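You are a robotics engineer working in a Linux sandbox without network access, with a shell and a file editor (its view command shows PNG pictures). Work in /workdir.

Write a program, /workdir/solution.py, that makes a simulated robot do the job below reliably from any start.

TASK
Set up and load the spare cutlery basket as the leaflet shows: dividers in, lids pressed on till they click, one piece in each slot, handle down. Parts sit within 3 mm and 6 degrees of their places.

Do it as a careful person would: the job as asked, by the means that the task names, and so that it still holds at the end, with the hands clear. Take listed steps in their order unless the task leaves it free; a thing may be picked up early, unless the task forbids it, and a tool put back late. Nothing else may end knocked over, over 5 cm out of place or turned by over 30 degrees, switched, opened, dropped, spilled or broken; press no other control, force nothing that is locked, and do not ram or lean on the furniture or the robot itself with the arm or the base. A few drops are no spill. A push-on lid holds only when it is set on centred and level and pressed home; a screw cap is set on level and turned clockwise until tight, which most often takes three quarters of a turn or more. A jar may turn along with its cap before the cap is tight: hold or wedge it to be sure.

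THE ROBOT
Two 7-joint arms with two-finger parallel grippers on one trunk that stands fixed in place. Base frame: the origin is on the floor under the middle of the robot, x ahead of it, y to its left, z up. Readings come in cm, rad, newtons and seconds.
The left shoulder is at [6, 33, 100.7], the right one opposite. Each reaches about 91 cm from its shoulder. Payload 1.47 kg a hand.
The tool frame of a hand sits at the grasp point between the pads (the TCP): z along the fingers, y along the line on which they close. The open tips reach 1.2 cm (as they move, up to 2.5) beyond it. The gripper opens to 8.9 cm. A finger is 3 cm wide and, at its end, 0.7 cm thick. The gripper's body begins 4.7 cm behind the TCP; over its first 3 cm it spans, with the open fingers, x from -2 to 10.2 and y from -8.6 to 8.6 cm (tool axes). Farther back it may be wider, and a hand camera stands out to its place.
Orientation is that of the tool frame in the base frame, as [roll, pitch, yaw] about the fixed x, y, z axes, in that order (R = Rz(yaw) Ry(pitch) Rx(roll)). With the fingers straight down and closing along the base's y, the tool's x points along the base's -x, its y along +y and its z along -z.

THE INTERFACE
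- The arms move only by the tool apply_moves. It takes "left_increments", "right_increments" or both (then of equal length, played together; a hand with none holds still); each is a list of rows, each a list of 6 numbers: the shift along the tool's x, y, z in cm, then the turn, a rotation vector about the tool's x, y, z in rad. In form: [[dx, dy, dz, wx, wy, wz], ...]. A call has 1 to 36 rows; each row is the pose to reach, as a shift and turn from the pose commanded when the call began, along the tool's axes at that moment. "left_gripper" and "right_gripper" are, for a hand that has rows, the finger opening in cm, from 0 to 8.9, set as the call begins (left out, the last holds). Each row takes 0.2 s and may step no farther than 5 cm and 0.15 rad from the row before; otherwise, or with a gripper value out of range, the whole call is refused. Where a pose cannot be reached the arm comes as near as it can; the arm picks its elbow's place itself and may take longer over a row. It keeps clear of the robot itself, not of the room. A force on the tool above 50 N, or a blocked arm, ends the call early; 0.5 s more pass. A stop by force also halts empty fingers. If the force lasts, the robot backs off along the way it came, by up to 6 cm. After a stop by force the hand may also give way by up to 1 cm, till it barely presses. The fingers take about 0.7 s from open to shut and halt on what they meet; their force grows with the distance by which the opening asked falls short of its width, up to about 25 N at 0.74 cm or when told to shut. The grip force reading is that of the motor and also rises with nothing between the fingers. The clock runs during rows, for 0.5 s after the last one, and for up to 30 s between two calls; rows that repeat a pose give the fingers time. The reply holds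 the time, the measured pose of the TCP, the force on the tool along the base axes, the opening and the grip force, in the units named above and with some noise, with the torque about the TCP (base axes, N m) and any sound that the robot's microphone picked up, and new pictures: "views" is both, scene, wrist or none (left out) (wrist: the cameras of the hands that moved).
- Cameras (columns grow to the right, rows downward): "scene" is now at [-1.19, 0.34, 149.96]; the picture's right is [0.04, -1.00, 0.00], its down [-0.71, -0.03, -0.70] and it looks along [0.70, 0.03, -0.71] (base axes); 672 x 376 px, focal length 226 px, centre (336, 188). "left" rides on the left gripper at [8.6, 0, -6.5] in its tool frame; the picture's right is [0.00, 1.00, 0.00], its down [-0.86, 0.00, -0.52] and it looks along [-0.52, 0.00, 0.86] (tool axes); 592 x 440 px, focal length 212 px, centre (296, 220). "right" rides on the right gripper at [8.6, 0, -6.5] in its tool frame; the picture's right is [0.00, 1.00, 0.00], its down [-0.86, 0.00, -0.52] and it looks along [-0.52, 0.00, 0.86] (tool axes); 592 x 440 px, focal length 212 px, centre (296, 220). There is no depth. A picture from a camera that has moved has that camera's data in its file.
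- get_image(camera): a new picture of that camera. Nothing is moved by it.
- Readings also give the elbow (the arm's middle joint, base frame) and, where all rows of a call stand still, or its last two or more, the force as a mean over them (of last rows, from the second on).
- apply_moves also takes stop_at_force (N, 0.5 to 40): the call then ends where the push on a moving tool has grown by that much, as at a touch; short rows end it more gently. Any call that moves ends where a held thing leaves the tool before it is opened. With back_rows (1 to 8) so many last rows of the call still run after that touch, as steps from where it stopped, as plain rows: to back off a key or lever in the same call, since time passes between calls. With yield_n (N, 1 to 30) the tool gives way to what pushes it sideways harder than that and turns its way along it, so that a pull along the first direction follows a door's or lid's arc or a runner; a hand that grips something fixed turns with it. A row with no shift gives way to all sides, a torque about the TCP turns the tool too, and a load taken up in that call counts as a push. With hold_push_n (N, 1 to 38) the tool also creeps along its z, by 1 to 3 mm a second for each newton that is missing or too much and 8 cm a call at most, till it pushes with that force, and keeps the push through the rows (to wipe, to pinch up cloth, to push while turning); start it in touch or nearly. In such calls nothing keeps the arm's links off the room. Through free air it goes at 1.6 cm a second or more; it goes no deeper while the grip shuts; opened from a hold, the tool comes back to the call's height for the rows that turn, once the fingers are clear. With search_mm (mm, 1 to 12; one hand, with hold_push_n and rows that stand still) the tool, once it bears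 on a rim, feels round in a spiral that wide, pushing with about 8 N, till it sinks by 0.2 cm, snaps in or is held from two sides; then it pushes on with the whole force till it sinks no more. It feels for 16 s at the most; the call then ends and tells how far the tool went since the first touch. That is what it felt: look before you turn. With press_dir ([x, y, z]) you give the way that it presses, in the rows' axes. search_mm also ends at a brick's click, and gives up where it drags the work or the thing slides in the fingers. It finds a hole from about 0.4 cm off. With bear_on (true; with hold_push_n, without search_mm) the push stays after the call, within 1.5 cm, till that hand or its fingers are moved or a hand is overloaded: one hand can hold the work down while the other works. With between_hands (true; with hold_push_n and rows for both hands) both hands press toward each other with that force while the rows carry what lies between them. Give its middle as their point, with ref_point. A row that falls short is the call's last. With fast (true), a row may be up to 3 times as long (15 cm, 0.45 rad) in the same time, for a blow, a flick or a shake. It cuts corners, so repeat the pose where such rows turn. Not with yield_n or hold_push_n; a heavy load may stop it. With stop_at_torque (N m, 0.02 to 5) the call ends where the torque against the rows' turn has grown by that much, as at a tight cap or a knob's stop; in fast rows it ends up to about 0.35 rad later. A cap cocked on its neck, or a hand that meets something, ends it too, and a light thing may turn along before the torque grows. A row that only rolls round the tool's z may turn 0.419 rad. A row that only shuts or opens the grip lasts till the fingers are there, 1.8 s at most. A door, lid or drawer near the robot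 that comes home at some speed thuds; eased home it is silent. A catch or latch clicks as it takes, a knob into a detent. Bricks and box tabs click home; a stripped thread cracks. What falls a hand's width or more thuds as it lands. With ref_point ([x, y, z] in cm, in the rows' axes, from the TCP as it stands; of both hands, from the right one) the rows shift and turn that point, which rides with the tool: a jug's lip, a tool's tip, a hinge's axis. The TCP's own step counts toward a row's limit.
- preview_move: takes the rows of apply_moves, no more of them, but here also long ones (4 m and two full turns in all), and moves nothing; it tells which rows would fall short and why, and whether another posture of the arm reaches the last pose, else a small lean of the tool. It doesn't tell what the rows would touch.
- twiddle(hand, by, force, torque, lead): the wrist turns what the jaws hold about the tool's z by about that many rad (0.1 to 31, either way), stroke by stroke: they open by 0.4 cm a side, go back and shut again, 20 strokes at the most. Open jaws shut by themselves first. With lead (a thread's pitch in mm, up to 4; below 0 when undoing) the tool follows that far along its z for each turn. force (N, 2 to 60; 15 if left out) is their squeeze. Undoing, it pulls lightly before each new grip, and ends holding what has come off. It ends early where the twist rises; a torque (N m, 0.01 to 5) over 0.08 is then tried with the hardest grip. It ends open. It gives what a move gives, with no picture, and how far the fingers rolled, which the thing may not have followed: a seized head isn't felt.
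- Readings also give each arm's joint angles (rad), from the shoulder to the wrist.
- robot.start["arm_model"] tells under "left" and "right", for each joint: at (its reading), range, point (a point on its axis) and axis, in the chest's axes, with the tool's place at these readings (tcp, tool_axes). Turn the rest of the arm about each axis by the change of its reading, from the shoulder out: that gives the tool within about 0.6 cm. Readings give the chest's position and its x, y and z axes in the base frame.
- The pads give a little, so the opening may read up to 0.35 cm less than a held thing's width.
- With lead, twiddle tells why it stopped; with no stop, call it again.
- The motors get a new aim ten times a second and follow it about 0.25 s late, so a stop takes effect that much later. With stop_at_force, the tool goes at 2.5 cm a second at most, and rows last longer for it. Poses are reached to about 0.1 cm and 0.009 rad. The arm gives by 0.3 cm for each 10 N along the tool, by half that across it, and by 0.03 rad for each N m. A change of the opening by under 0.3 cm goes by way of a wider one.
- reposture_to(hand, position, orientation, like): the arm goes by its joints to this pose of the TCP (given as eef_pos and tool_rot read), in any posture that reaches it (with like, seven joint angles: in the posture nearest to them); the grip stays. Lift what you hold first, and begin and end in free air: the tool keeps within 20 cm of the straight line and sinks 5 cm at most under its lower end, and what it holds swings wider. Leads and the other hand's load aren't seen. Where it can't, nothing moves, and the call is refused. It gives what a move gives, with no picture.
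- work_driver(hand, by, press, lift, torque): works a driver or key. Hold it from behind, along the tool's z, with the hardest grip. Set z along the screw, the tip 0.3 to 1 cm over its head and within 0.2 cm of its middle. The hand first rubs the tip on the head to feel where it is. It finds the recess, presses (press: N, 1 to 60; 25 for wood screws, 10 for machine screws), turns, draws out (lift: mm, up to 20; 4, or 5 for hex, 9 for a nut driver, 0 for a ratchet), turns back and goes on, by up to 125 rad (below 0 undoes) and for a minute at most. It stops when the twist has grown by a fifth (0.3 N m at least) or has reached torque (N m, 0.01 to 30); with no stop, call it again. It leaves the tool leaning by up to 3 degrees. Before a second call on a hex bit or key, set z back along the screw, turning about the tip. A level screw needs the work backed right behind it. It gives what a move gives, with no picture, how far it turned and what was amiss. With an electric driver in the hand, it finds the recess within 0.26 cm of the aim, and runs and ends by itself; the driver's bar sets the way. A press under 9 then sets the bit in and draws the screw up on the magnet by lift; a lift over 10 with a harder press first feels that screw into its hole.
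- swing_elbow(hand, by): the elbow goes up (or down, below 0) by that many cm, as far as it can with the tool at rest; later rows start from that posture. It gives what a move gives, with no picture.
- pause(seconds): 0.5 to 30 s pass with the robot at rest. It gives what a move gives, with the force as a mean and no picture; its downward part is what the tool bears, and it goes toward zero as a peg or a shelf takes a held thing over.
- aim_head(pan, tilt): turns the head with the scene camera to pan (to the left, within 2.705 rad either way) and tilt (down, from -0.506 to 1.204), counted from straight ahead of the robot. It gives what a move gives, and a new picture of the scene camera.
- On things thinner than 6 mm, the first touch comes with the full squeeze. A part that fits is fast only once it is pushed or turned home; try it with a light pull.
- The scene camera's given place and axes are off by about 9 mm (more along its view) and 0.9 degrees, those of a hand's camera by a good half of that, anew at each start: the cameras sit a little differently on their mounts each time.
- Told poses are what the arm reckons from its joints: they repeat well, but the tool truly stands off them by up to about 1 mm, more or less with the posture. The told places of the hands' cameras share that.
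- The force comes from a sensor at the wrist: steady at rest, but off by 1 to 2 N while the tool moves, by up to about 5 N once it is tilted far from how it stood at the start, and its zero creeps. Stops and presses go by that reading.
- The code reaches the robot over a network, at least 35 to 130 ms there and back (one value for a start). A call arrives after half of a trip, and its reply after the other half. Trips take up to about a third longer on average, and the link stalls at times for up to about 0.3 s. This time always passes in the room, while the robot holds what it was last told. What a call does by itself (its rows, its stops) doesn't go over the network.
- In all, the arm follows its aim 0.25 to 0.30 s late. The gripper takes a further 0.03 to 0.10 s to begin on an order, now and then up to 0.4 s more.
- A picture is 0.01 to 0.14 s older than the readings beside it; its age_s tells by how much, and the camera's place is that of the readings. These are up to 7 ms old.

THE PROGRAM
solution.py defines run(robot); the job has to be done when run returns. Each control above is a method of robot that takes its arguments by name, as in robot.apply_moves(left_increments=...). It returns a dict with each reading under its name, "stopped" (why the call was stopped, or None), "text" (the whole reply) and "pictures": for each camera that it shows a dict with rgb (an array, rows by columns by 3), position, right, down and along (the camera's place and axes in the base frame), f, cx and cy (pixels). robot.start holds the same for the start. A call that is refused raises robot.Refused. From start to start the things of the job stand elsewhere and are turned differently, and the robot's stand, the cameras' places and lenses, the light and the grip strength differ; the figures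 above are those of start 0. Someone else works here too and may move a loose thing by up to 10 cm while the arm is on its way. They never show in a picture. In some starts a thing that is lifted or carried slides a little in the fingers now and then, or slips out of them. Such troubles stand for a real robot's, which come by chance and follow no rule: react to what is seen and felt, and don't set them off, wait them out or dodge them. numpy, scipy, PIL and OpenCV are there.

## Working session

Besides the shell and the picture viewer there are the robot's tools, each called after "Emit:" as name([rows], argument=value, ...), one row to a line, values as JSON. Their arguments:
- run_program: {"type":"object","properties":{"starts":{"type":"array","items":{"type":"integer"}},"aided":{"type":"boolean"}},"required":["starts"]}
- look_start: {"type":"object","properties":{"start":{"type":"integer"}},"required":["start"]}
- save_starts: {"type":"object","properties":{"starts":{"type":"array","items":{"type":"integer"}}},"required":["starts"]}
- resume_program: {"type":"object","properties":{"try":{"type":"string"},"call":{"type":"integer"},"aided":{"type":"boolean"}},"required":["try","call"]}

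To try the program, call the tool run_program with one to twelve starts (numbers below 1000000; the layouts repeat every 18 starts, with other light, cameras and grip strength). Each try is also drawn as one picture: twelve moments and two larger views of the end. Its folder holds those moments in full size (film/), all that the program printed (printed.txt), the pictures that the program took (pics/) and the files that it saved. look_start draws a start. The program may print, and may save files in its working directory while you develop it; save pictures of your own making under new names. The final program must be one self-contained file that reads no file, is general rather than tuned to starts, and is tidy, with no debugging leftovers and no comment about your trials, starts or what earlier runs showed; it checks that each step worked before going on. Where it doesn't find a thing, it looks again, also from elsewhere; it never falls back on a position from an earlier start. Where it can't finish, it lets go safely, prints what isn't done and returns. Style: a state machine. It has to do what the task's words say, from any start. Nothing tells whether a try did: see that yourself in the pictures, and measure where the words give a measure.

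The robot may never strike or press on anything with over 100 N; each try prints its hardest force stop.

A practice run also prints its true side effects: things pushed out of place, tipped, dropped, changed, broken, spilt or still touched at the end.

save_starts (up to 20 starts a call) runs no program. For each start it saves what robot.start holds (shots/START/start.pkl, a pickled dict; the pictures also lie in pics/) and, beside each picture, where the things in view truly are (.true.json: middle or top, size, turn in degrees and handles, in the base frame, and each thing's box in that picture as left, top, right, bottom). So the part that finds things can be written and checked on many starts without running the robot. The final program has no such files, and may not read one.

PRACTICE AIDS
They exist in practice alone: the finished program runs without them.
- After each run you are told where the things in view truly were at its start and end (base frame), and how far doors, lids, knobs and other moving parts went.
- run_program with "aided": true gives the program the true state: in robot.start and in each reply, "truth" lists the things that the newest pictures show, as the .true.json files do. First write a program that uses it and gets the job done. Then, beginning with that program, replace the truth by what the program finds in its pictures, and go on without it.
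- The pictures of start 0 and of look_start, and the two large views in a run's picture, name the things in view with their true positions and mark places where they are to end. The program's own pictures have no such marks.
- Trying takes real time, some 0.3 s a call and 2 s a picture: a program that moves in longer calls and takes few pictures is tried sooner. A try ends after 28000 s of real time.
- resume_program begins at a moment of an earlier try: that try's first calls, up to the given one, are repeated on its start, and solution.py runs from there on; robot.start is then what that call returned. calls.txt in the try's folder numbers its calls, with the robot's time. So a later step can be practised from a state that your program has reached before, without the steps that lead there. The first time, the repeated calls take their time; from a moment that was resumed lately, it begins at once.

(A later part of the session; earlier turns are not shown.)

```bash
cd /workdir; cat src/f_job.py
```

```text
# ---------------------------------------------------------------- the job

class State(Enum):
    FIND_BASKET = auto()
    CALIBRATE = auto()
    INSPECT = auto()
    SEARCH = auto()
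    SURVEY = auto()
    CHOOSE = auto()
    DRAG = auto()
    PICK = auto()
    LAY_DOWN = auto()
    INSERT_DIVIDER = auto()
    SET_LID = auto()
    PRESS_LID = auto()
    HAND_OVER = auto()
    INSERT_PIECE = auto()
    RECOVER = auto()
    FINISH = auto()
    DONE = auto()


# For each step: how often it may go wrong, how often a grip may be set about, and how often the table is searched.
MOST_TROUBLES, MOST_TRIES, MOST_SEARCHES = 7, 14, 3


class Job:
    """The state machine.  Each state has a method of its name, which gives the next state."""

    def __init__(self, robot):
        link = Link(robot)
        self.arms = [Arm(link, "left"), Arm(link, "right")]
        self.bench, self.todo = Bench(), list(STEPS)
        self.parked, self.calibrated = [], []
        self.plan = self.arm = None
        self.troubles, self.tried, self.searches, self.overview = [], [], 0, []

    def run(self, state=State.FIND_BASKET):
        while state is not State.DONE:
            try:
                state = getattr(self, state.name.lower())()
            except Exception as trouble:
                print(f"{self.todo[0].label if self.todo else 'at the end'}: {trouble}")
                self.troubles.append(trouble)
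                state = State.DONE if state is State.FINISH else State.RECOVER

    # ------------------------------------------------------------ helpers

    @property
    def step(self):
        return self.todo[0]

    def other(self, arm):
        return self.arms[arm is self.arms[0]]

    def hands(self):
        return [one for arm in self.arms for one in boxes_at(arm.pose, hand_boxes(arm.opening), 0.15)]

    def lacking(self, kind, parts):
        """Whether fewer of a kind are among these parts than are still needed."""
        return sum(part.kind is kind for part in parts) < sum(step.kind is kind for step in self.todo)

    def go(self, arm, goal):
        """Bring one hand to a pose, with the other out of the way unless it offers a part."""
        other = self.other(arm)
        if not other.load:
            self.park(other)
        self.parked = [side for side in self.parked if side != arm.side]
        arm.travel(goal, [TABLE] + self.bench.obstacles() + boxes_at(other.pose, other.boxes()))

    def park(self, arm):
        if arm.side not in self.parked:
            other = self.other(arm)
            arm.travel(camera_at((40, 40 * arm.sign, MAT_Z + 39), -40 * arm.sign, 15),
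                       [TABLE] + self.bench.obstacles() + boxes_at(other.pose, other.boxes()))
            self.parked.append(arm.side)

    def look_from(self, place, lean=31):
        """A picture from a place, straight down unless the hand leans more, by the hand that gets there best."""
        arms = [arm for arm in self.arms if arm.load] or self.arms
        options = [(arm, camera_at(place, way, lean)) for arm in arms for way in (0, -35 * arm.sign)]
        costs = [arm.linkage.strains(np.array([tool]))[0] + 0.02 * abs(place[1] - 33 * arm.sign)
                 + 0.01 * abs(heading(tool)) for arm, tool in options]
        arm, tool = cheapest(options, costs, "look there")
        if not arm.load:
            arm.open(0.0)
        self.go(arm, tool)
        return arm.look()

    def lid_place(self):
        """Where the lid of this step's bay lies on the basket."""
        return next(part.pose for part in self.bench.fitted
                    if part.kind is LID and abs(part.pose[1, 3] - self.step.place[1, 3]) < 1)

    def pressing(self, arm, pose):
        """The tool's pose with its finger tips on top of this step's divider or lid, near the middle."""
        top = self.step.kind.top
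        presses = [Grip(tool_over(1.5 * np.cos(np.radians(lean)), top + corner_drop(lean), lean), dislike)
                   for lean, dislike in ((20, 0.0), (30, 0.2), (42, 0.6))]
        return pose @ cheapest(presses, grip_costs(arm, pose, presses), "press there").tool

    def step_done(self, pose):
        """Note the part as fitted.  Fallen parts may have leant on it, so they are to be found anew."""
        self.bench.fitted.append(Part(self.todo.pop(0).kind, pose))
        self.bench.loose = [part for part in self.bench.loose if not part.fallen]
        self.troubles, self.tried, self.searches = [], [], 0
        return State.CHOOSE

    # ------------------------------------------------------------ finding

    def find_basket(self):
        middle = np.array((68, -4)) if self.bench.basket is None else self.bench.basket[:2, 3]
        for x, y in middle + ((0, 0), (0, 24), (0, -24), (10, 0), (-10, 0)):
            if self.bench.find_basket(self.look_from((x - 14, y, MAT_Z + 40)), (x, y)):
                if self.arm:
                    return self.use_load() if self.arm.load else State.INSPECT
                for arm in self.arms:
                    arm.linkage.wall_y = placed(self.bench.home, WALL.pose[:3, 3] + WALL.half)[1]
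                return State.CALIBRATE
        raise Trouble("the basket is nowhere to be seen")

    def calibrate(self):
        """Each hand looks at the basket's rim from several sides, to learn how its camera sits."""
        for arm in sorted(self.arms, key=lambda arm: arm.side in self.parked):
            if arm.side in self.calibrated:
                continue
            side = arm.sign
            tools = [camera_at(placed(self.bench.basket, (x, y * side, BASKET.top + z)), way * side, lean)
                     for x, y, z, way, lean in ((-5, 2, 20, 0, 31), (-10, 10, 20, -90, 45),
                                                (-18, 4, 13, -170, -35), (-11, 13, 17, 90, -10))]
            arm.open(0.0)
            views = []
            for tool, strain in zip(tools, arm.linkage.strains(np.array(tools))):
                if np.isfinite(strain):
                    self.go(arm, tool)
                    views.append(arm.look())
            arm.correction, fit = calibrate(views, self.bench.basket)
            if len(views) < 2 or fit.share < 0.62:
                raise Trouble(f"the {arm.side} camera's pictures of the basket do not agree")
            self.bench.basket = levelled(fit.pose, MAT_Z)
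            self.calibrated.append(arm.side)
        return State.SEARCH

    def inspect(self):
        """After trouble, look or feel whether this step's part has come to its place all the same."""
        arm, kind, place = self.arm, self.step.kind, self.step.place
        if kind in PIECES:
            view = self.look_from(placed(self.bench.basket, (place[0, 3] - 20, place[1, 3], 27)), lean=55)
            there = stands_out(view, kind, self.bench.sight_basket(view) @ place)
            return self.step_done(place) if there else State.SEARCH
        tool = self.pressing(arm, self.bench.basket @ place)
        arm.open(0.0)
        self.go(arm, raised(tool, 8))
        arm.move((raised(tool, 1), 0.5), (raised(tool, -1), 0.2), limit=8)
        height = arm.pose[2, 3] - tool[2, 3]
        arm.move((raised(tool, max(height, 0) + 7) @ shift(-5), 3))
        if kind is LID:
            return State.PRESS_LID if -0.5 < height < 1.0 else State.SEARCH
        return self.step_done(place) if abs(height) < 0.45 else State.SEARCH

    def search(self):
        """Look the table over for loose parts, each time from other places."""
        x, z, y = ((-21, 32, 33), (-12, 38, 26), (-26, 27, 38))[self.searches % 3]
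        bench, wanted, parts = self.bench, self.step.kind, []
        self.searches, self.overview = self.searches + 1, []
        stretches = [(y, 33), (0, 0), (-y, -33)]
        for camera_y, middle_y in stretches[::-1] if "left" in self.parked else stretches:
            self.overview.append(self.look_from(placed(bench.home, (x, camera_y, z))))
            centre, size = placed(bench.home, (-8, middle_y, 0))[:2], (24, 26 if middle_y else 16)
            for kind in {step.kind for step in self.todo}:
                poses = find_parts(self.overview[-1], kind, centre, size, bench.loaded_basket())
                parts += [Part(kind, pose) for pose in poses if is_new(Part(kind, pose), parts)]
        covered = [part for part in bench.loose if part.kind is not wanted and self.lacking(part.kind, parts)
                   and is_new(part, parts)]
        if wanted not in PIECES and len(self.troubles) > 1 and self.tried:
            parts = [part for part in parts if part.kind is not wanted or is_new(part, [self.plan.part])]
        bench.note_loose(parts + covered)
        return State.SURVEY if wanted not in PIECES and self.lacking(wanted, parts) else State.CHOOSE

    def survey(self):
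        """Look from several sides at grey that no known part explains: a missing part may have fallen there."""
        bench, kind = self.bench, self.step.kind
        for x, y, _ in stray_spots(self.overview, bench.obstacles(), bench.worktop)[:2]:
            views = []
            for ahead, aside, lean in ((0, 14, 20), (-7, 0, 20), (8, 0, 0), (0, -14, 20)):
                with suppress(NoWay):
                    views.append(self.look_from((x + ahead, y + aside, MAT_Z + 24), lean))
            pose = find_fallen(views, kind, (x, y), bench.obstacles(), bench.worktop) if len(views) > 1 else None
            if pose is not None:
                bench.loose.insert(0, Part(kind, pose))
            if not self.lacking(kind, bench.loose):
                break
        return State.CHOOSE

    # ------------------------------------------------------------ taking a part

    def choose(self):
        """Settle the part, arm and grip for the next step."""
        if not self.todo or len(self.tried) >= MOST_TRIES:
            return State.FINISH
        kind = self.step.kind
        if self.lacking(kind, self.bench.loose) and self.searches < MOST_SEARCHES:
            return State.SEARCH
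        if not any(part.kind is kind for part in self.bench.loose):
            raise Trouble(f"no loose {kind.name} is to be seen")
        plan = plan_step(self.bench, self.arms, self.step, self.tried)
        if np.isinf(plan.cost):
            return State.DRAG
        self.plan, self.arm, plan.arm.heard = plan, plan.arm, ""
        return State.PICK

    def drag(self):
        """With shut finger tips on its face, pull a part that no grip can reach to where there is more room."""
        part = max((part for part in self.bench.loose if part.kind is self.step.kind), key=lambda part: part.fallen)
        arm, tool, pull = plan_drag(self.bench, self.arms, part)
        self.plan, self.arm = Plan(0, arm, part), arm
        self.tried.append(tool)
        arm.open(0.0)
        self.go(arm, raised(tool, 8))
        arm.move((raised(tool, 3), 2.5))
        if arm.move((raised(tool, 1), 0.4), (raised(tool, -0.6), 0.2), limit=3):
            arm.move((pull @ arm.pose, 0.4), push=4)
        arm.move((raised(arm.pose, 8), 3))
        return State.SEARCH

    def pick(self):
        """Look at the part again from just above, then take it.  Wide open fingers first feel for the mat."""
        arm, part, kind = self.arm, self.plan.part, self.step.kind
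        planned = settled(part.pose) @ turn("z", self.plan.flip)
        grip = kind.grips(planned)[self.plan.grip]
        self.tried.append(planned @ grip.tool)
        arm.open(grip.opening)
        self.go(arm, backed(planned @ grip.tool, 9))
        part.pose = self.bench.sight_loose(arm.look(), part, planned)
        grip = kind.grips(part.pose)[self.plan.grip]
        crowded = np.isinf(approach_cost(kind, part.pose, grip, self.bench.obstacles(but=part)))
        if crowded or apart(part.pose, planned)[1] > 15:
            return State.CHOOSE
        tool, feeling = part.pose @ grip.tool, grip.sink > 0.3
        arm.move((backed(tool, 3), 3))
        touched = arm.move((backed(tool, 0.6), 0.5), (backed(tool, -(grip.sink + 0.35) * feeling), 0.2), limit=4)
        if touched:
            short = (arm.pose - tool)[:3, 3] @ (backed(tool, 1) - tool)[:3, 3] + grip.sink
            if short > grip.slack:
                raise Trouble(f"the fingers met something above the {kind.name}")
            tool = backed(tool, short - 0.6 * grip.sink + 0.05)
        if touched or feeling:
            arm.move((tool, 1))
        arm.close(Part(kind, inverse(tool) @ part.pose), grip)
        self.bench.loose.remove(part)
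        if kind is DIVIDER and not part.fallen:
            self.bench.stands.append(part.pose)
        if kind in PIECES and arm.opening < grip.width:
            # It lay on its side: laid down askew, it will topple flat.
            arm.roll_load(30)
            self.plan = self.plan._replace(relay=True)
        arm.move((raised(tool, 2), 1), (raised(tool, 6), 2.5))
        return self.use_load()

    def use_load(self):
        """The state that goes on with the part in the hand."""
        if self.plan.relay:
            return State.LAY_DOWN
        if not self.arm.grip.last:
            return State.HAND_OVER
        return {DIVIDER: State.INSERT_DIVIDER, LID: State.SET_LID}.get(self.step.kind, State.INSERT_PIECE)

    def lay_down(self):
        """Put the part down, to be taken by the other hand or anew by the same one."""
        self.set_aside(self.arm, self.other(self.plan.arm) if self.plan.relay else self.plan.arm)
        return State.CHOOSE

    def set_aside(self, arm, taker):
        """Set the load down for the taker.  A divider that does not stand there is to be found anew."""
        kind, opening, spot = arm.load.kind, arm.grip.opening, plan_spot(self.bench, arm, taker)
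        tool = arm.setting_down(spot)
        self.go(arm, raised(tool, 6))
        arm.move((raised(tool, 2), 2.5))
        arm.move((raised(tool, 0.6), 0.3), (raised(tool, -1), 0.15), limit=3)
        arm.open(opening)
        if kind is DIVIDER and Part(kind, spot).fallen:
            self.searches = 0
        else:
            self.bench.loose.insert(0, Part(kind, spot))
        arm.move((raised(tool, 8), 3))

    def hand_over(self):
        """One hand offers the part over the mat, and the other takes it with a grip for putting it in."""
        giver, taker = self.arm, self.other(self.arm)
        cost, grip, offer = plan_passing(self.bench, giver, giver.grip, taker, self.step)
        if np.isinf(cost):
            raise NoWay("there is no way to hand the part over")
        self.go(giver, giver.holding_at(offer))
        taker.open(grip.opening)
        self.go(taker, offer @ grip.tool @ shift(z=-5.5))
        for leeway in (1.0, 1.0, 1.4, 2.0):
            self.sight_offer(giver, taker)
            tool = giver.pose @ giver.load.pose @ grip.tool
            distance, angle = apart(tool, offer @ grip.tool)
            if distance < leeway and angle < 4 * leeway:
                break
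            giver.move((giver.holding_at(offer), 1.5))
        else:
            raise Trouble("the part does not stay as it is offered")
        taker.move((tool @ shift(z=-3.5), 2))
        if taker.move((tool, 0.5), limit=4):
            raise Trouble("the fingers met the offered part")
        taker.close(Part(giver.load.kind, inverse(grip.tool)), grip)
        self.arm = taker
        giver.open(giver.grip.opening)
        giver.move((backed(giver.pose, 6) @ shift(z=-1), 2.5))
        return self.use_load()

    def sight_offer(self, giver, taker):
        """Measure how the offered part sits in the giver's fingers."""
        if giver.load.kind is DIVIDER:
            giver.match_divider(giver.look(), (0.4, 0.05, 0.5, 5, 12, 1))
        else:
            views, hands = (giver.look(), taker.look()), self.hands()
            against_mat = views[1].camera[2, 2] < 0
            giver.match_load(views, (1.5, 0.6, 24, 0), hands, head=against_mat)
            giver.sight_load(views[:1], (0.15, 0.2, 0.1, 0.5, 0.5, 0.7), hands, 6.0)
            if against_mat:
                with suppress(Trouble):
                    giver.sight_load(views[1:], (0.15, 0.2, 0.1, 0.3, 1.5, 0.3), hands, 10.0, giver.load.kind.head)

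    # ------------------------------------------------------------ dividers and lids

    def insert_divider(self):
        """Hold the divider over its grooves, where the other hand sees how it sits, and feel it in.

        Both cameras see the basket, by which the one's picture is brought in line with the other's.
        """
        arm, watcher, place = self.arm, self.other(self.arm), self.step.place
        mouth = BASKET.top - BASKET.floor
        above = raised(self.bench.basket @ place, mouth + 3.5)
        self.go(arm, arm.holding_at(above))
        tools = [above @ turn("z", way * watcher.sign) @ camera_at((-17, 0, 13), 0, lean)
                 for way in (-90, -70, -55) for lean in (60, 72)]
        self.go(watcher, cheapest(tools, watcher.linkage.strains(np.array(tools)), "see the divider's face"))
        for aside in ((0, 0), (0.12, 0), (-0.12, 0), (0, 0.12), (0, -0.12)):
            view, screens = watcher.look(), self.hands() + arm.load.boxes(arm.pose, 0.15)
            watched = self.bench.sight_basket(view, screens)
            basket = self.bench.sight_basket(arm.look(), screens)
            view.camera = levelled(basket, 0) @ inverse(levelled(watched, 0)) @ view.camera
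            arm.match_divider(view, (1, 0, 1, 0, 7, 0))
            seat = arm.holding_at(basket @ shift(*aside) @ place)
            arm.move((raised(seat, mouth + 2), 2), (raised(seat, mouth + 0.5), 1))
            if not arm.move((raised(seat, mouth - 1.2), 0.15), limit=4):
                break
            arm.move((raised(seat, mouth + 3.5), 1))
        else:
            raise Trouble("the divider does not go into its grooves")
        arm.move((raised(seat, 0.6), 0.5), (raised(seat, -0.4), 0.15), limit=6)
        if arm.pose[2, 3] > seat[2, 3] + 2:
            raise Trouble("the divider sticks half way")
        arm.open(arm.grip.opening)
        arm.move((raised(seat, 8), 3))
        view = arm.look()
        goal = self.bench.sight_basket(view) @ place
        fit = refine([view], goal, DIVIDER, (0.1, 0.3, 0.3, 0.1, 2, 2), reach=4.0, pivot=shift(z=DIVIDER.top))
        if fit.share < 0.4 or apart(fit.pose, goal)[0] > 0.5:
            raise Trouble("the divider is not seen in its grooves")
        return self.step_done(place)

    def set_lid(self):
        """Lower the lid over its two pegs; if it comes to rest on top of them, lift it and aim anew."""
        arm, place = self.arm, self.step.place
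        self.go(arm, raised(arm.holding_at(self.bench.basket @ place), 3.5))
        for aside in ((0, 0), (0, 0), (0, 0), (0.25, 0), (-0.25, 0), (0, 0.25), (0, -0.25)):
            view = arm.look()
            arm.sight_load([view], (0.4, 0.2, 0.3, 1, 5, 1))
            basket = self.bench.sight_basket(view, arm.load.boxes(arm.pose, 0.15))
            seat = arm.holding_at(basket @ shift(*aside) @ place)
            distance, angle = apart(arm.pose, raised(seat, 3.2))
            if distance < 0.9 and angle < 2.5:
                arm.move((raised(seat, 1.3), 1))
                arm.move((raised(seat, -0.3), 0.1), limit=5)
                if arm.pose[2, 3] < seat[2, 3] + 0.5:
                    break
            arm.move((raised(seat, 3), 1))
        else:
            raise Trouble("the lid does not go over its pegs")
        arm.open(arm.grip.opening)
        arm.move((raised(seat, 7), 3))
        return State.PRESS_LID

    def press_lid(self):
        """Press on the lid's middle, beside the slot, till it clicks."""
        arm, place = self.arm, self.step.place
        basket, lid, share = self.bench.sight_lid(arm.look(), place)
        if share < 0.5 or np.linalg.norm((lid - place)[:2, 3]) > 0.35:
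            raise Trouble("the lid is not seen over its pegs")
        tool = self.pressing(arm, basket @ place)
        arm.move((raised(tool, 4), 3), grip=2.6)
        for force in (20, 30):
            arm.move((raised(tool, 0.9), 2))
            arm.move((raised(tool, -1.5), 0.12), limit=force)
            if "snap" in arm.heard or "click" in arm.heard:
                break
        else:
            raise Trouble("the lid did not click")
        arm.move((raised(tool, 7) @ shift(-5), 3))
        _, lid, share = self.bench.sight_lid(arm.look(), place)
        if share < 0.5 or apart(lid, place)[0] > 0.35:
            raise Trouble("the lid is not home")
        return self.step_done(shift(*lid[:2, 3], BASKET.top))

    # ------------------------------------------------------------ cutlery

    def insert_piece(self):
        """Lower the handle into its slot leaning, one corner first; draw that to the walls and right it."""
        arm, kind, along = self.arm, self.step.kind, self.step.place[0, 3]
        slot = shift(along, 0, BASKET.floor - BASKET.top) @ turn("y", -90)
        corner = shift(along - kind.half_thickness, -kind.width / 2, LID.top)

        def holding(x, y, z, lean=1.0):
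            """The tool's pose for the handle's corner this far from its place in the slot's mouth."""
            leaning = corner @ shift(x, y, z) @ turn("y", -14 * lean) @ turn("x", 10 * lean) @ inverse(corner)
            return arm.holding_at(lid @ leaning @ raised(slot, MOUTH))

        lid = self.bench.basket @ self.lid_place()
        self.go(arm, holding(-10.5 - along, 0, 3.5))
        view = arm.look()
        arm.sight_hanging(view)
        if shows_back(view, arm.pose @ arm.load.pose, kind):
            arm.roll_load(180)
            return State.LAY_DOWN
        self.bench.sight_basket(view, arm.load.boxes(arm.pose, 0.15))
        basket = self.bench.basket
        lid = basket @ self.lid_place()
        arm.move((holding(LID.slots[-1] - along, 0.35, 3.3), 2.5), (holding(0.33, 0.35, 1.8), 1.5))
        for x in (0.33, 0.33, 0.33, 0.0, 0.6):
            view = arm.look()
            arm.sight_hanging(view)
            lid, share = refine([view], basket @ self.lid_place(), LID, (0.15, 0.15, 0.01, 0.01, 0.01, 0.5),
                                arm.load.boxes(arm.pose, 0.15) + self.bench.standing(basket), 5.0)
            if share < 0.4:
                raise Displaced("the slot is not where it was")
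            distance, angle = apart(arm.pose, holding(0.33, 0.35, 1.8))
            if distance < 1.2 and angle < 4:
                if arm.move((holding(x, 0.35, 0.7), 0.4), (holding(x, 0.35, -1.0), 0.1), limit=2.5):
                    arm.feel_load(0.8 * (arm.pose - holding(x, 0.35, -0.19))[2, 3], view)
                z = (arm.pose - holding(x, 0.35, 0))[2, 3]
                righting = [(holding(-0.2, -0.2, z - 0.6 * part, 1 - part), 2) for part in (0.25, 0.5, 0.75, 1)]
                if not arm.move((holding(-0.2, -0.2, z), 0.15), *righting, (holding(0, 0, z - 1.4, 0), 0.3), limit=7):
                    break
                arm.move((raised(arm.pose, 2), 0.5))
            arm.move((holding(0.33, 0.35, 1.8), 1.5))
        else:
            raise Trouble("the handle does not go into its slot")
        seat, opening = arm.holding_at(lid @ slot), kind.head.width + 1.0
        hand, standing = skin(hand_boxes(opening), 0.4), self.bench.standing(basket)
        height = next((height for height in np.arange(0.2, 4, 0.25)
                       if clearance(placed(raised(seat, height), hand), standing) > 0.4), 4.0)
        arm.move((raised(seat, height), 0.5), limit=5)
        if arm.pose[2, 3] > seat[2, 3] + height + 2:
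            raise Trouble("the handle sticks in its slot")
        arm.open(opening)
        arm.move((arm.pose @ shift(z=-4), 2), (raised(arm.pose @ shift(z=-6), 2), 2.5))
        view = arm.look()
        if not stands_out(view, kind, self.bench.sight_basket(view) @ self.lid_place() @ slot):
            raise Trouble("the piece is not seen in its slot")
        return self.step_done(self.lid_place() @ slot)

    # ------------------------------------------------------------ trouble, and the end

    def clear_hands(self):
        for arm in sorted(self.arms, key=lambda arm: bool(arm.load)):
            if arm.side not in self.parked:
                arm.back_off()

    def recover(self):
        """Get the hands clear and take stock anew.  A load is put down, or by turns taken on by another way."""
        if len(self.troubles) > MOST_TROUBLES:
            return State.FINISH
        self.clear_hands()
        if not (self.arm and self.arm.load) or isinstance(self.troubles[-1], Displaced):
            return State.FIND_BASKET
        blocked = [isinstance(trouble, NoWay) for trouble in self.troubles]
        if blocked[-1] and sum(blocked) % 2:
            self.park(self.arm)
            return self.use_load()
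        return State.LAY_DOWN

    def finish(self):
        undone = [step.label for step in self.todo]
        print("Not done: " + ", ".join(undone) if undone else "The basket is set up and loaded.")
        if self.troubles:
            with suppress(Trouble):
                self.clear_hands()
        for arm in self.arms:
            try:
                if arm.load:
                    self.set_aside(arm, arm)
                self.park(arm)
            except Trouble as trouble:
                print(f"The {arm.side} hand stays where it is: {trouble}")
        return State.DONE


def run(robot):
    Job(robot).run()
```

```bash
cd /workdir; cat dev/lib.py; cat tmp/f1.py; cat tmp/f4.py; cat dev/ed.py; cat dev/build.py; ls runs | tail -30
```

```text
import sys,glob,pickle,os,json,time
sys.path.insert(0,'/workdir/dev')
for f in sorted(glob.glob('/workdir/src/*.py')): exec(compile(open(f).read(),f,'exec'))
from PIL import Image, ImageDraw
np.set_printoptions(suppress=True,linewidth=200,precision=3)
def stack(ims,out,c=1):
    w=max(i.width for i in ims);h=max(i.height for i in ims)
    W=Image.new('RGB',(w*c,h*((len(ims)+c-1)//c)))
    for k,i in enumerate(ims): W.paste(i,((k%c)*w,(k//c)*h))
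    W.save(out)
def load(f): return pickle.load(open(glob.glob(f)[0],'rb'))
def tool_of(r,h): return pose_of(r[h+'_eef_pos'],Rotation.from_euler('xyz',r[h+'_tool_rot']).as_matrix())
def old_view(f,corr=np.eye(4)):
    d=load(f); h=d['cam']; return View(d,pose_of(*d[h+'_pose']),d[h+'_w'],corr)
def new_view(f,corr=None):
    d=load(f); v=View(d['picture'],d['tool'],d['opening'],d['correction'] if corr is None else corr); v.d=d; return v
def show(p): return np.round(np.r_[p[:3,3],Rotation.from_matrix(p[:3,:3]).as_euler('xyz',degrees=True)],2)
def draw(view,items,scale=1,crop=None,label='',screens=()):
    im=Image.fromarray(view.rgb.astype(np.uint8)).resize((592*scale,440*scale),Image.BICUBIC); dr=ImageDraw.Draw(im)
    for pose,shape in items:
        e=shape.edges(placed(inverse(pose),view.camera[:3,3])); uv=(view.project(placed(pose,e.points))+.5)*scale
        for u,v in uv: dr.rectangle([u-.5,v-.5,u+.5,v+.5],fill=(255,0,255))
        P,px,n,_=match_edges(view,view.camera,pose,shape,screens,1.3)
        for u,v in (px+.5)*scale: dr.rectangle([u-.5,v-.5,u+.5,v+.5],fill=(0,255,0))
    if crop: im=im.crop(tuple(int(c*scale) for c in crop))
    ImageDraw.Draw(im).text((3,3),label,fill=(255,255,0)); return im
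def linkages(i=6):
    s=load(f'/workdir/shots/{i}/start.pkl'); ch=pose_of(s['chest position'],np.transpose(s['chest axes']))
    return {h:Linkage(s['arm_model'][h],ch) for h in ('left','right')}
import sys; sys.path.insert(0,'dev')
from lib import *
import lib
OLD={}
for f in sorted(glob.glob('/workdir/tmp/src_022/[abc]*.py')): exec(compile(open(f).read(),f,'exec'),OLD)
def unpackfit(o): return [Part({k.name:k for k in (DIVIDER,LID,*PIECES)}[p[1]],p[2]) for p in o[1]]
fs=sorted(glob.glob(sys.argv[1]))[int(sys.argv[2])::int(sys.argv[3])]
tn=to=0; n=0; same=0
for f in fs:
    v=new_view(f); d=v.d; ov=OLD['View'](d['picture'],d['tool'],d['opening'],d['correction'])
    b=Bench(); b.basket=d['basket']; b.fitted=unpackfit(d['fitted']); home=d['home']
    y=placed(inverse(home),v.camera[:3,3])[1]; my=0 if abs(y)<10 else 33*np.sign(y)
    centre,size=placed(home,(-8,my,0))[:2],(24,26 if my else 16)
    for k,ok in zip(PIECES,OLD['PIECES']):
        t=time.time(); new=find_parts(v,k,centre,size,b.loaded_basket()); tn+=time.time()-t
        t=time.time(); old=OLD['find_parts'](ov,ok,centre,size,b.loaded_basket()); to+=time.time()-t
        def tr(p):
            m=placed(p,(k.length/2,0,0)); T=[t for t in d['truth'] if k.name in t['name']]
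            if not T: return '?'
            t=min(T,key=lambda t:np.linalg.norm(t['centre']-m)); return f"T {np.round(t['centre']-m,1)} yaw {t['yaw']} tilt {t['tilt']}"
        for p in new:
            if not any(np.less(apart(p,o),(0.6,4)).all() for o in old): print(f[5:],k.name,'NEW',show(p)[[0,1,2,5]],tr(p),flush=True)
            else: same+=1
        for p in old:
            if not any(np.less(apart(p,o),(0.6,4)).all() for o in new): print(f[5:],k.name,'LOST',show(p)[[0,1,2,5]],tr(p),flush=True)
    n+=1
print(n,'views',same,'same; s per view new',tn/n,'old',to/n)
import sys; sys.path.insert(0,'dev')
from lib import *
ims=[]
piece=PIECES[2]
for f in sorted(glob.glob('runs/023_start84/v0[56]*search*')):
    view=new_view(f)
    c=view.project(np.array([(49.4,0.,75.2)]))[0]
    if not view.shows(np.array([(49.4,0.,75.2)]))[0] : print(f,'not in view'); continue
    m=view.coloured(piece.tint)
    print(f,[show(h)[[0,1,5]] for h in find_handles(view,piece)], view.rgb[int(c[1]),int(c[0])])
    c=c.astype(int); im=np.asarray(view.d['picture']['rgb']); im=cv2.copyMakeBorder(im,60,60,60,60,0)[c[1]:c[1]+120,c[0]:c[0]+120]
    mm=cv2.copyMakeBorder(m.astype(np.uint8)*255,60,60,60,60,0)[c[1]:c[1]+120,c[0]:c[0]+120]
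    ims.append(cv2.resize(np.vstack([im,np.dstack([mm]*3)]),None,fx=2,fy=2))
cv2.imwrite('tmp/f2.png',np.hstack(ims[:7])[...,::-1])
def sub(path, old, new, count=1):
    s=open(path).read()
    assert s.count(old)>=1, (path, old)
    assert count!=1 or s.count(old)==1, (path, old, s.count(old))
    open(path,'w').write(s.replace(old,new))
def between(path, start, end, new):
    s=open(path).read()
    i=s.index(start); j=s.index(end,i) if end else len(s)
    open(path,'w').write(s[:i]+new+s[j:])
A,B,C,D,E,F,H=['/workdir/'+x for x in ('src/a_head.py','src/b_model.py','src/c_vision.py','src/d_arm.py','src/e_bench.py','src/f_job.py','dev/hooks.py')]
import sys,glob
text=''.join(open(f).read() for f in sorted(glob.glob('/workdir/src/*.py')))
if len(sys.argv)>1:
    text+=open('/workdir/dev/hooks.py').read()+'\nSTOP = '+(sys.argv[2] if len(sys.argv)>2 else 'None')+'\nDROP = '+(sys.argv[3] if len(sys.argv)>3 else 'None')+'\n'
if len(sys.argv)>4: text+=open(sys.argv[4]).read()
open('/workdir/solution.py','w').write(text)
compile(text,'solution.py','exec'); print(text.count('\n'),'lines')
021_start76
021_start77
021_start78
021_start79
021_start80
021_start81
021_start82
021_start83
022_start200
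022_start201
022_start202
022_start203
022_start204
022_start205
022_start206
022_start207
022_start208
022_start209
023_start84
023_start85
023_start86
023_start87
023_start88
023_start89
023_start90
023_start91
023_start92
023_start93
023_start94
023_start95
```

```bash
cd /workdir; sed -n 288,302p src/d_arm.py; cat dev/hooks.py 2>/dev/null | head -150; ls dev
```

```text
        if after:
            self.move(*[(pose, 3.0) for pose in after])

    def route(self, goal, obstacles, counts):
        """A free way to a pose: straight moves as far as need be, one of counts swings, and straight moves."""
        def room(tools):
            return clearance(np.vstack([placed(tool, points) for tool in tools]), obstacles)

        starts = np.array([shift(-back, 0, rise) @ self.pose for rise, _, back in self.DETOURS])
        ends = np.array([shift(-back / 2, 0, fall) @ goal for _, fall, back in self.DETOURS])
        now, points = np.tile(self.reading("joint angles"), (len(starts), 1)), skin(self.boxes(), 1.5)
        firsts, first_strains = self.linkage.solve(starts, now, ease=(0.003,) * 6)
        [postures], [strains] = self.linkage.postures(np.array([goal]))
        costs = strains + 0.12 * np.abs(postures - now[0]).max(1)
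        for posture in postures[np.unique(costs.round(2), return_index=True)[1][:3]]:


# ================================================================ development hooks
import copyreg, glob, pickle, time, traceback, os
_LOG = open('log.txt', 'w', buffering=1)
import builtins
def print(*a, **k):
    builtins.print(*a, file=_LOG, **k)
    if a and not str(a[0]).startswith((' ', '==', 'real')): builtins.print(DEV['calls'], DEV['state'], *[str(x)[:110] for x in a], **k)
np.set_printoptions(suppress=True, linewidth=220, precision=2)
DEV = dict(calls=0, state='', shots=0, truth=[], job=None)
_KINDS = {'basket': BASKET, 'divider': DIVIDER, 'lid': LID, **{p.name: p for p in PIECES}}
def _show(p): return np.round(np.r_[p[:3, 3], Rotation.from_matrix(p[:3, :3]).as_euler('xyz', degrees=True)], 2)
def _pack(o):
    if isinstance(o, (Basket, Divider, Lid, Piece)): return ('K', o.name)
    if isinstance(o, Part): return ('P', o.kind.name, o.pose)
    if isinstance(o, Step): return ('S', o.label)
    if isinstance(o, Box): return ('B', o.pose, o.half)
    if isinstance(o, Arm): return ('A', o.side)
    if isinstance(o, Grip): return ('G', tuple(o))
    if isinstance(o, View): return ('V', None)
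    if isinstance(o, Plan): return ('N', [_pack(x) for x in o])
    if isinstance(o, Trouble): return ('T', type(o).__name__, str(o))
    if isinstance(o, (list, tuple)): return ('L', [_pack(x) for x in o])
    return ('V', o)
def _unpack(o, job):
    t = o[0]
    if t == 'K': return _KINDS[o[1]]
    if t == 'P':
        for p in job.bench.loose:
            if p.kind.name == o[1] and np.array_equal(p.pose, o[2]): return p
        return Part(_KINDS[o[1]], o[2])
    if t == 'S': return next(s for s in STEPS if s.label == o[1])
    if t == 'G': return Grip(*o[1])
    if t == 'B': return Box(o[1], o[2])
    if t == 'A': return job.arms[o[1] == 'right']
    if t == 'N': return Plan(*[_unpack(x, job) for x in o[1]])
    if t == 'T': return globals()[o[1]](o[2])
    if t == 'L': return [_unpack(x, job) for x in o[1]]
    return o[1]
def _save(job, state):
    link = job.arms[0].link
    d = dict(state=state, calls=DEV['calls'], time=link.readings['time'], model=link.readings['arm_model'],
             pose=link.readings['left_eef_pos'], readings={k: v for k, v in link.readings.items() if k not in ('pictures', 'truth')},
             job={k: _pack(v) for k, v in vars(job).items() if k not in ('arms', 'bench')},
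             bench={k: _pack(v) for k, v in vars(job.bench).items()},
             arms=[{k: _pack(v) for k, v in vars(a).items() if k not in ('link', 'linkage')} for a in job.arms])
    pickle.dump(d, open(f"state_{DEV['calls']:04d}_{state}.pkl", 'wb'))
_call = Link.call
def _logged_call(self, control, **a):
    DEV['calls'] += 1
    r = _call(self, control, **a)
    if 'truth' in r and control == 'get_image': DEV['truth'] = r['truth']
    if control != 'get_image':
        h = a.get('hand') or ('left' if 'left_increments' in a else 'right')
        extra = [l for l in r['text'].split('\n') if not l.startswith(('left_', 'right_', 'chest', 'head', 'time', 'right joints', 'left joints', 'stops so far'))]
        print(f"  {DEV['calls']} t{r['time']:.0f}", h[0], control[:3], len(a.get(h + '_increments', [])) or '', r[h + '_eef_pos'], 'F', r[h + '_wrist_force'],
              'w', r[h + '_gripper_width'], 'q', np.round(r[h + '_joint angles'], 1).tolist(), *[e[:260] for e in extra])
    return r
Link.call = _logged_call
_look = Arm.look
def _logged_look(self):
    picture = self.link.call("get_image", camera=self.side)["pictures"][self.side]
    job = DEV['job']
    name = f"v{DEV['calls']:04d}_{DEV['state']}_{self.side[0]}.pkl"
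    other = job.other(self)
    pickle.dump(dict(picture={k: (np.asarray(v, np.uint8) if k == 'rgb' else v) for k, v in picture.items()}, tool=self.pose, opening=self.opening, correction=self.correction, truth=DEV['truth'],
                     basket=job.bench.basket, load=_pack(self.load), other=(other.pose, other.opening, _pack(other.load)), fitted=_pack(job.bench.fitted),
                     known=[tuple(b) for b in job.bench.obstacles()], home=job.bench.home, label=job.todo[0].label if job.todo else ''), open(name, 'wb'))
    print('  look', name)
    if DEV['state'] == 'search': DEV.setdefault('all', {}).update({str(t['centre']): t for t in DEV['truth']})
    if job.todo and DEV['state'] not in ('search', 'calibrate', 'find_basket'):
        kind = job.todo[0].kind.name
        for t in DEV['truth']:
            if kind in t['name'] and np.linalg.norm(np.array(t['centre'])[:2] - self.pose[:2, 3]) < (13 if DEV['state'] != 'survey' else 30):
                print('     T', t['name'], t['centre'], t['yaw'], t['tilt'], t['foot_top_z'])
        for arm in job.arms:
            if arm.load:
                k = arm.load.kind; mid = placed(arm.pose @ arm.load.pose, (k.length / 2, 0, 0) if k in PIECES else (0, 0, 3.65 if k is DIVIDER else 1.1))
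                near = [t for t in DEV['truth'] if k.name in t['name'] and np.linalg.norm(t['centre'] - mid) < 3]
                for t in near: print('     HELD', k.name, 'truth - model', np.array(t['centre']) - mid, 'truth', t['yaw'], t['tilt'], 'model', _show(arm.pose @ arm.load.pose)[3:])
    return View(picture, self.pose, self.opening, self.correction)
Arm.look = _logged_look
_refine = refine
def refine(views, pose, kind, spread, screens=(), reach=8.0, pivot=np.eye(4)):
    fit = _refine(views, pose, kind, spread, screens, reach, pivot)
    if DEV['state'] != 'search':
        d = step_between(pose @ pivot, fit.pose @ pivot)
        mid = placed(fit.pose, ((kind.length / 2 if kind in PIECES else 0), 0, 0))
        print('     fit', getattr(kind, 'name', type(kind).__name__), 'share %.2f' % fit.share, 'moved', d[:3], np.degrees(d[3:]), 'at', mid, _show(fit.pose)[3:])
    return fit
_match = match_piece
def match_piece(views, pose, piece, pivot, *a, **k):
    out = _match(views, pose, piece, pivot, *a, **k); d = step_between(pose @ pivot, out @ pivot)
    print('     match moved', d[:3], np.degrees(d[3:])); return out
_twist = twist_of
def twist_of(*a):
    t = _twist(*a); print('     twist %.1f' % t); return t
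_calibrate = calibrate
def calibrate(views, basket):
    c, fit = _calibrate(views, basket)
    print('     calibration', _show(c), 'basket', _show(fit.pose), 'share %.2f' % fit.share, len(views))
    return c, fit
_mesh = match_mesh
def match_mesh(views, pose, pivot, spread):
    fit = _mesh(views, pose, pivot, spread); d = step_between(pivot, fit.pose @ inverse(pose) @ pivot); mid = placed(fit.pose, (0, 0, 3.65))
    near = [t for t in DEV['truth'] if 'divider' in t['name'] and np.linalg.norm(t['centre'] - mid) < 3]
    print('     mesh share %.2f' % fit.share, 'moved', d[:3], np.degrees(d[3:]), 'mid', mid, _show(fit.pose)[3:], *[('truth - fit', t['centre'] - mid, t['tilt']) for t in near]); return fit
_back = shows_back
def shows_back(*a):
    r = _back(*a); print('     shows back', r); return r
_drag = plan_drag
def plan_drag(*a):
    r = _drag(*a); print('     drag', r[0].side, _show(r[1]), r[2][:3, 3]); return r
_spots = stray_spots
def stray_spots(*a):
    s = _spots(*a); print('     spots', *s); return s
def _drop(job, name, out):
    """A made-up slip, to practise the recovery."""
    rng = np.random.default_rng(DEV['seed']); label, where = DROP(rng)
    arm = job.arm
    if DEV.get('dropped') or job.step.label != label or name != where or not arm.load: return
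    DEV['dropped'] = True
    mode = rng.random()
    if mode < 0.45: off = (rng.uniform(-1, 1), rng.choice((-1, 1)) * rng.uniform(0.5, 1.5), rng.uniform(-2, 1)); rot = (rng.uniform(-4, 4), 0, rng.uniform(-3, 3))
    else: off = (rng.uniform(-2, 5), rng.uniform(-9, 9), rng.uniform(3, 7)); rot = (rng.uniform(-15, 15), rng.uniform(-10, 10), rng.uniform(-30, 30))
    p = arm.pose; goal = pose_of(p[:3, 3] + off, Rotation.from_euler('xyz', rot, degrees=True).as_matrix() @ p[:3, :3])
    print('     DROP', np.array(off), np.array(rot))
    if off[2] > 2: arm.move((raised(p, off[2]), 3))
    arm.move((goal, 3)); arm.open(arm.opening + 2.5)
    raise Trouble('made-up slip')
def _wrap(name):
    method = getattr(Job, name)
    def wrapped(self):
        DEV['state'] = name; _save(self, name)
        print(f"== {name} {self.todo[0].label if self.todo else ''} (call {DEV['calls']}, cpu {time.process_time():.0f}, real {time.time() - DEV['t0']:.0f})")
        if STOP and STOP(self, name): return State.DONE
        try: out = method(self)
        except Trouble: raise
        except Exception: builtins.print(traceback.format_exc()[-500:]); raise
        if name in ('search', 'survey'):
            for t in DEV.get('all', {}).values():
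                if name == 'search' and self.troubles and self.step.kind.name in t['name']: print('     TT', t['name'], t['centre'], t['yaw'], t['tilt'], t['foot_top_z'])
            DEV['all'] = {}
            for p in self.bench.loose:
                if name == 'search' or p.kind is self.step.kind: print('     loose', p.kind.name, _show(p.pose), middle_of(p))
        if DROP and name in ('pick', 'hand_over'): _drop(self, name, out)
        if name == 'choose' and out is State.PICK:
            print('     plan', self.plan.arm.side, _show(self.plan.part.pose), 'cost %.2f' % self.plan.cost, self.plan[3:6])
        return out
ba.py
base0.py
bench.py
build.py
dr.py
ed.py
edge0.py
edge1.py
fake.py
fallen.py
hooks.py
kin.py
lib.py
meas.py
meshlib.py
mont.py
pm.py
restore.py
slips.py
spy.py
sum.py
t1.py
t10.py
t2.py
t3.py
t4.py
t5.py
t6.py
t7.py
t8.py
t9.py
tl.py
vm.py
x_drops.py
x_spoons.py
```

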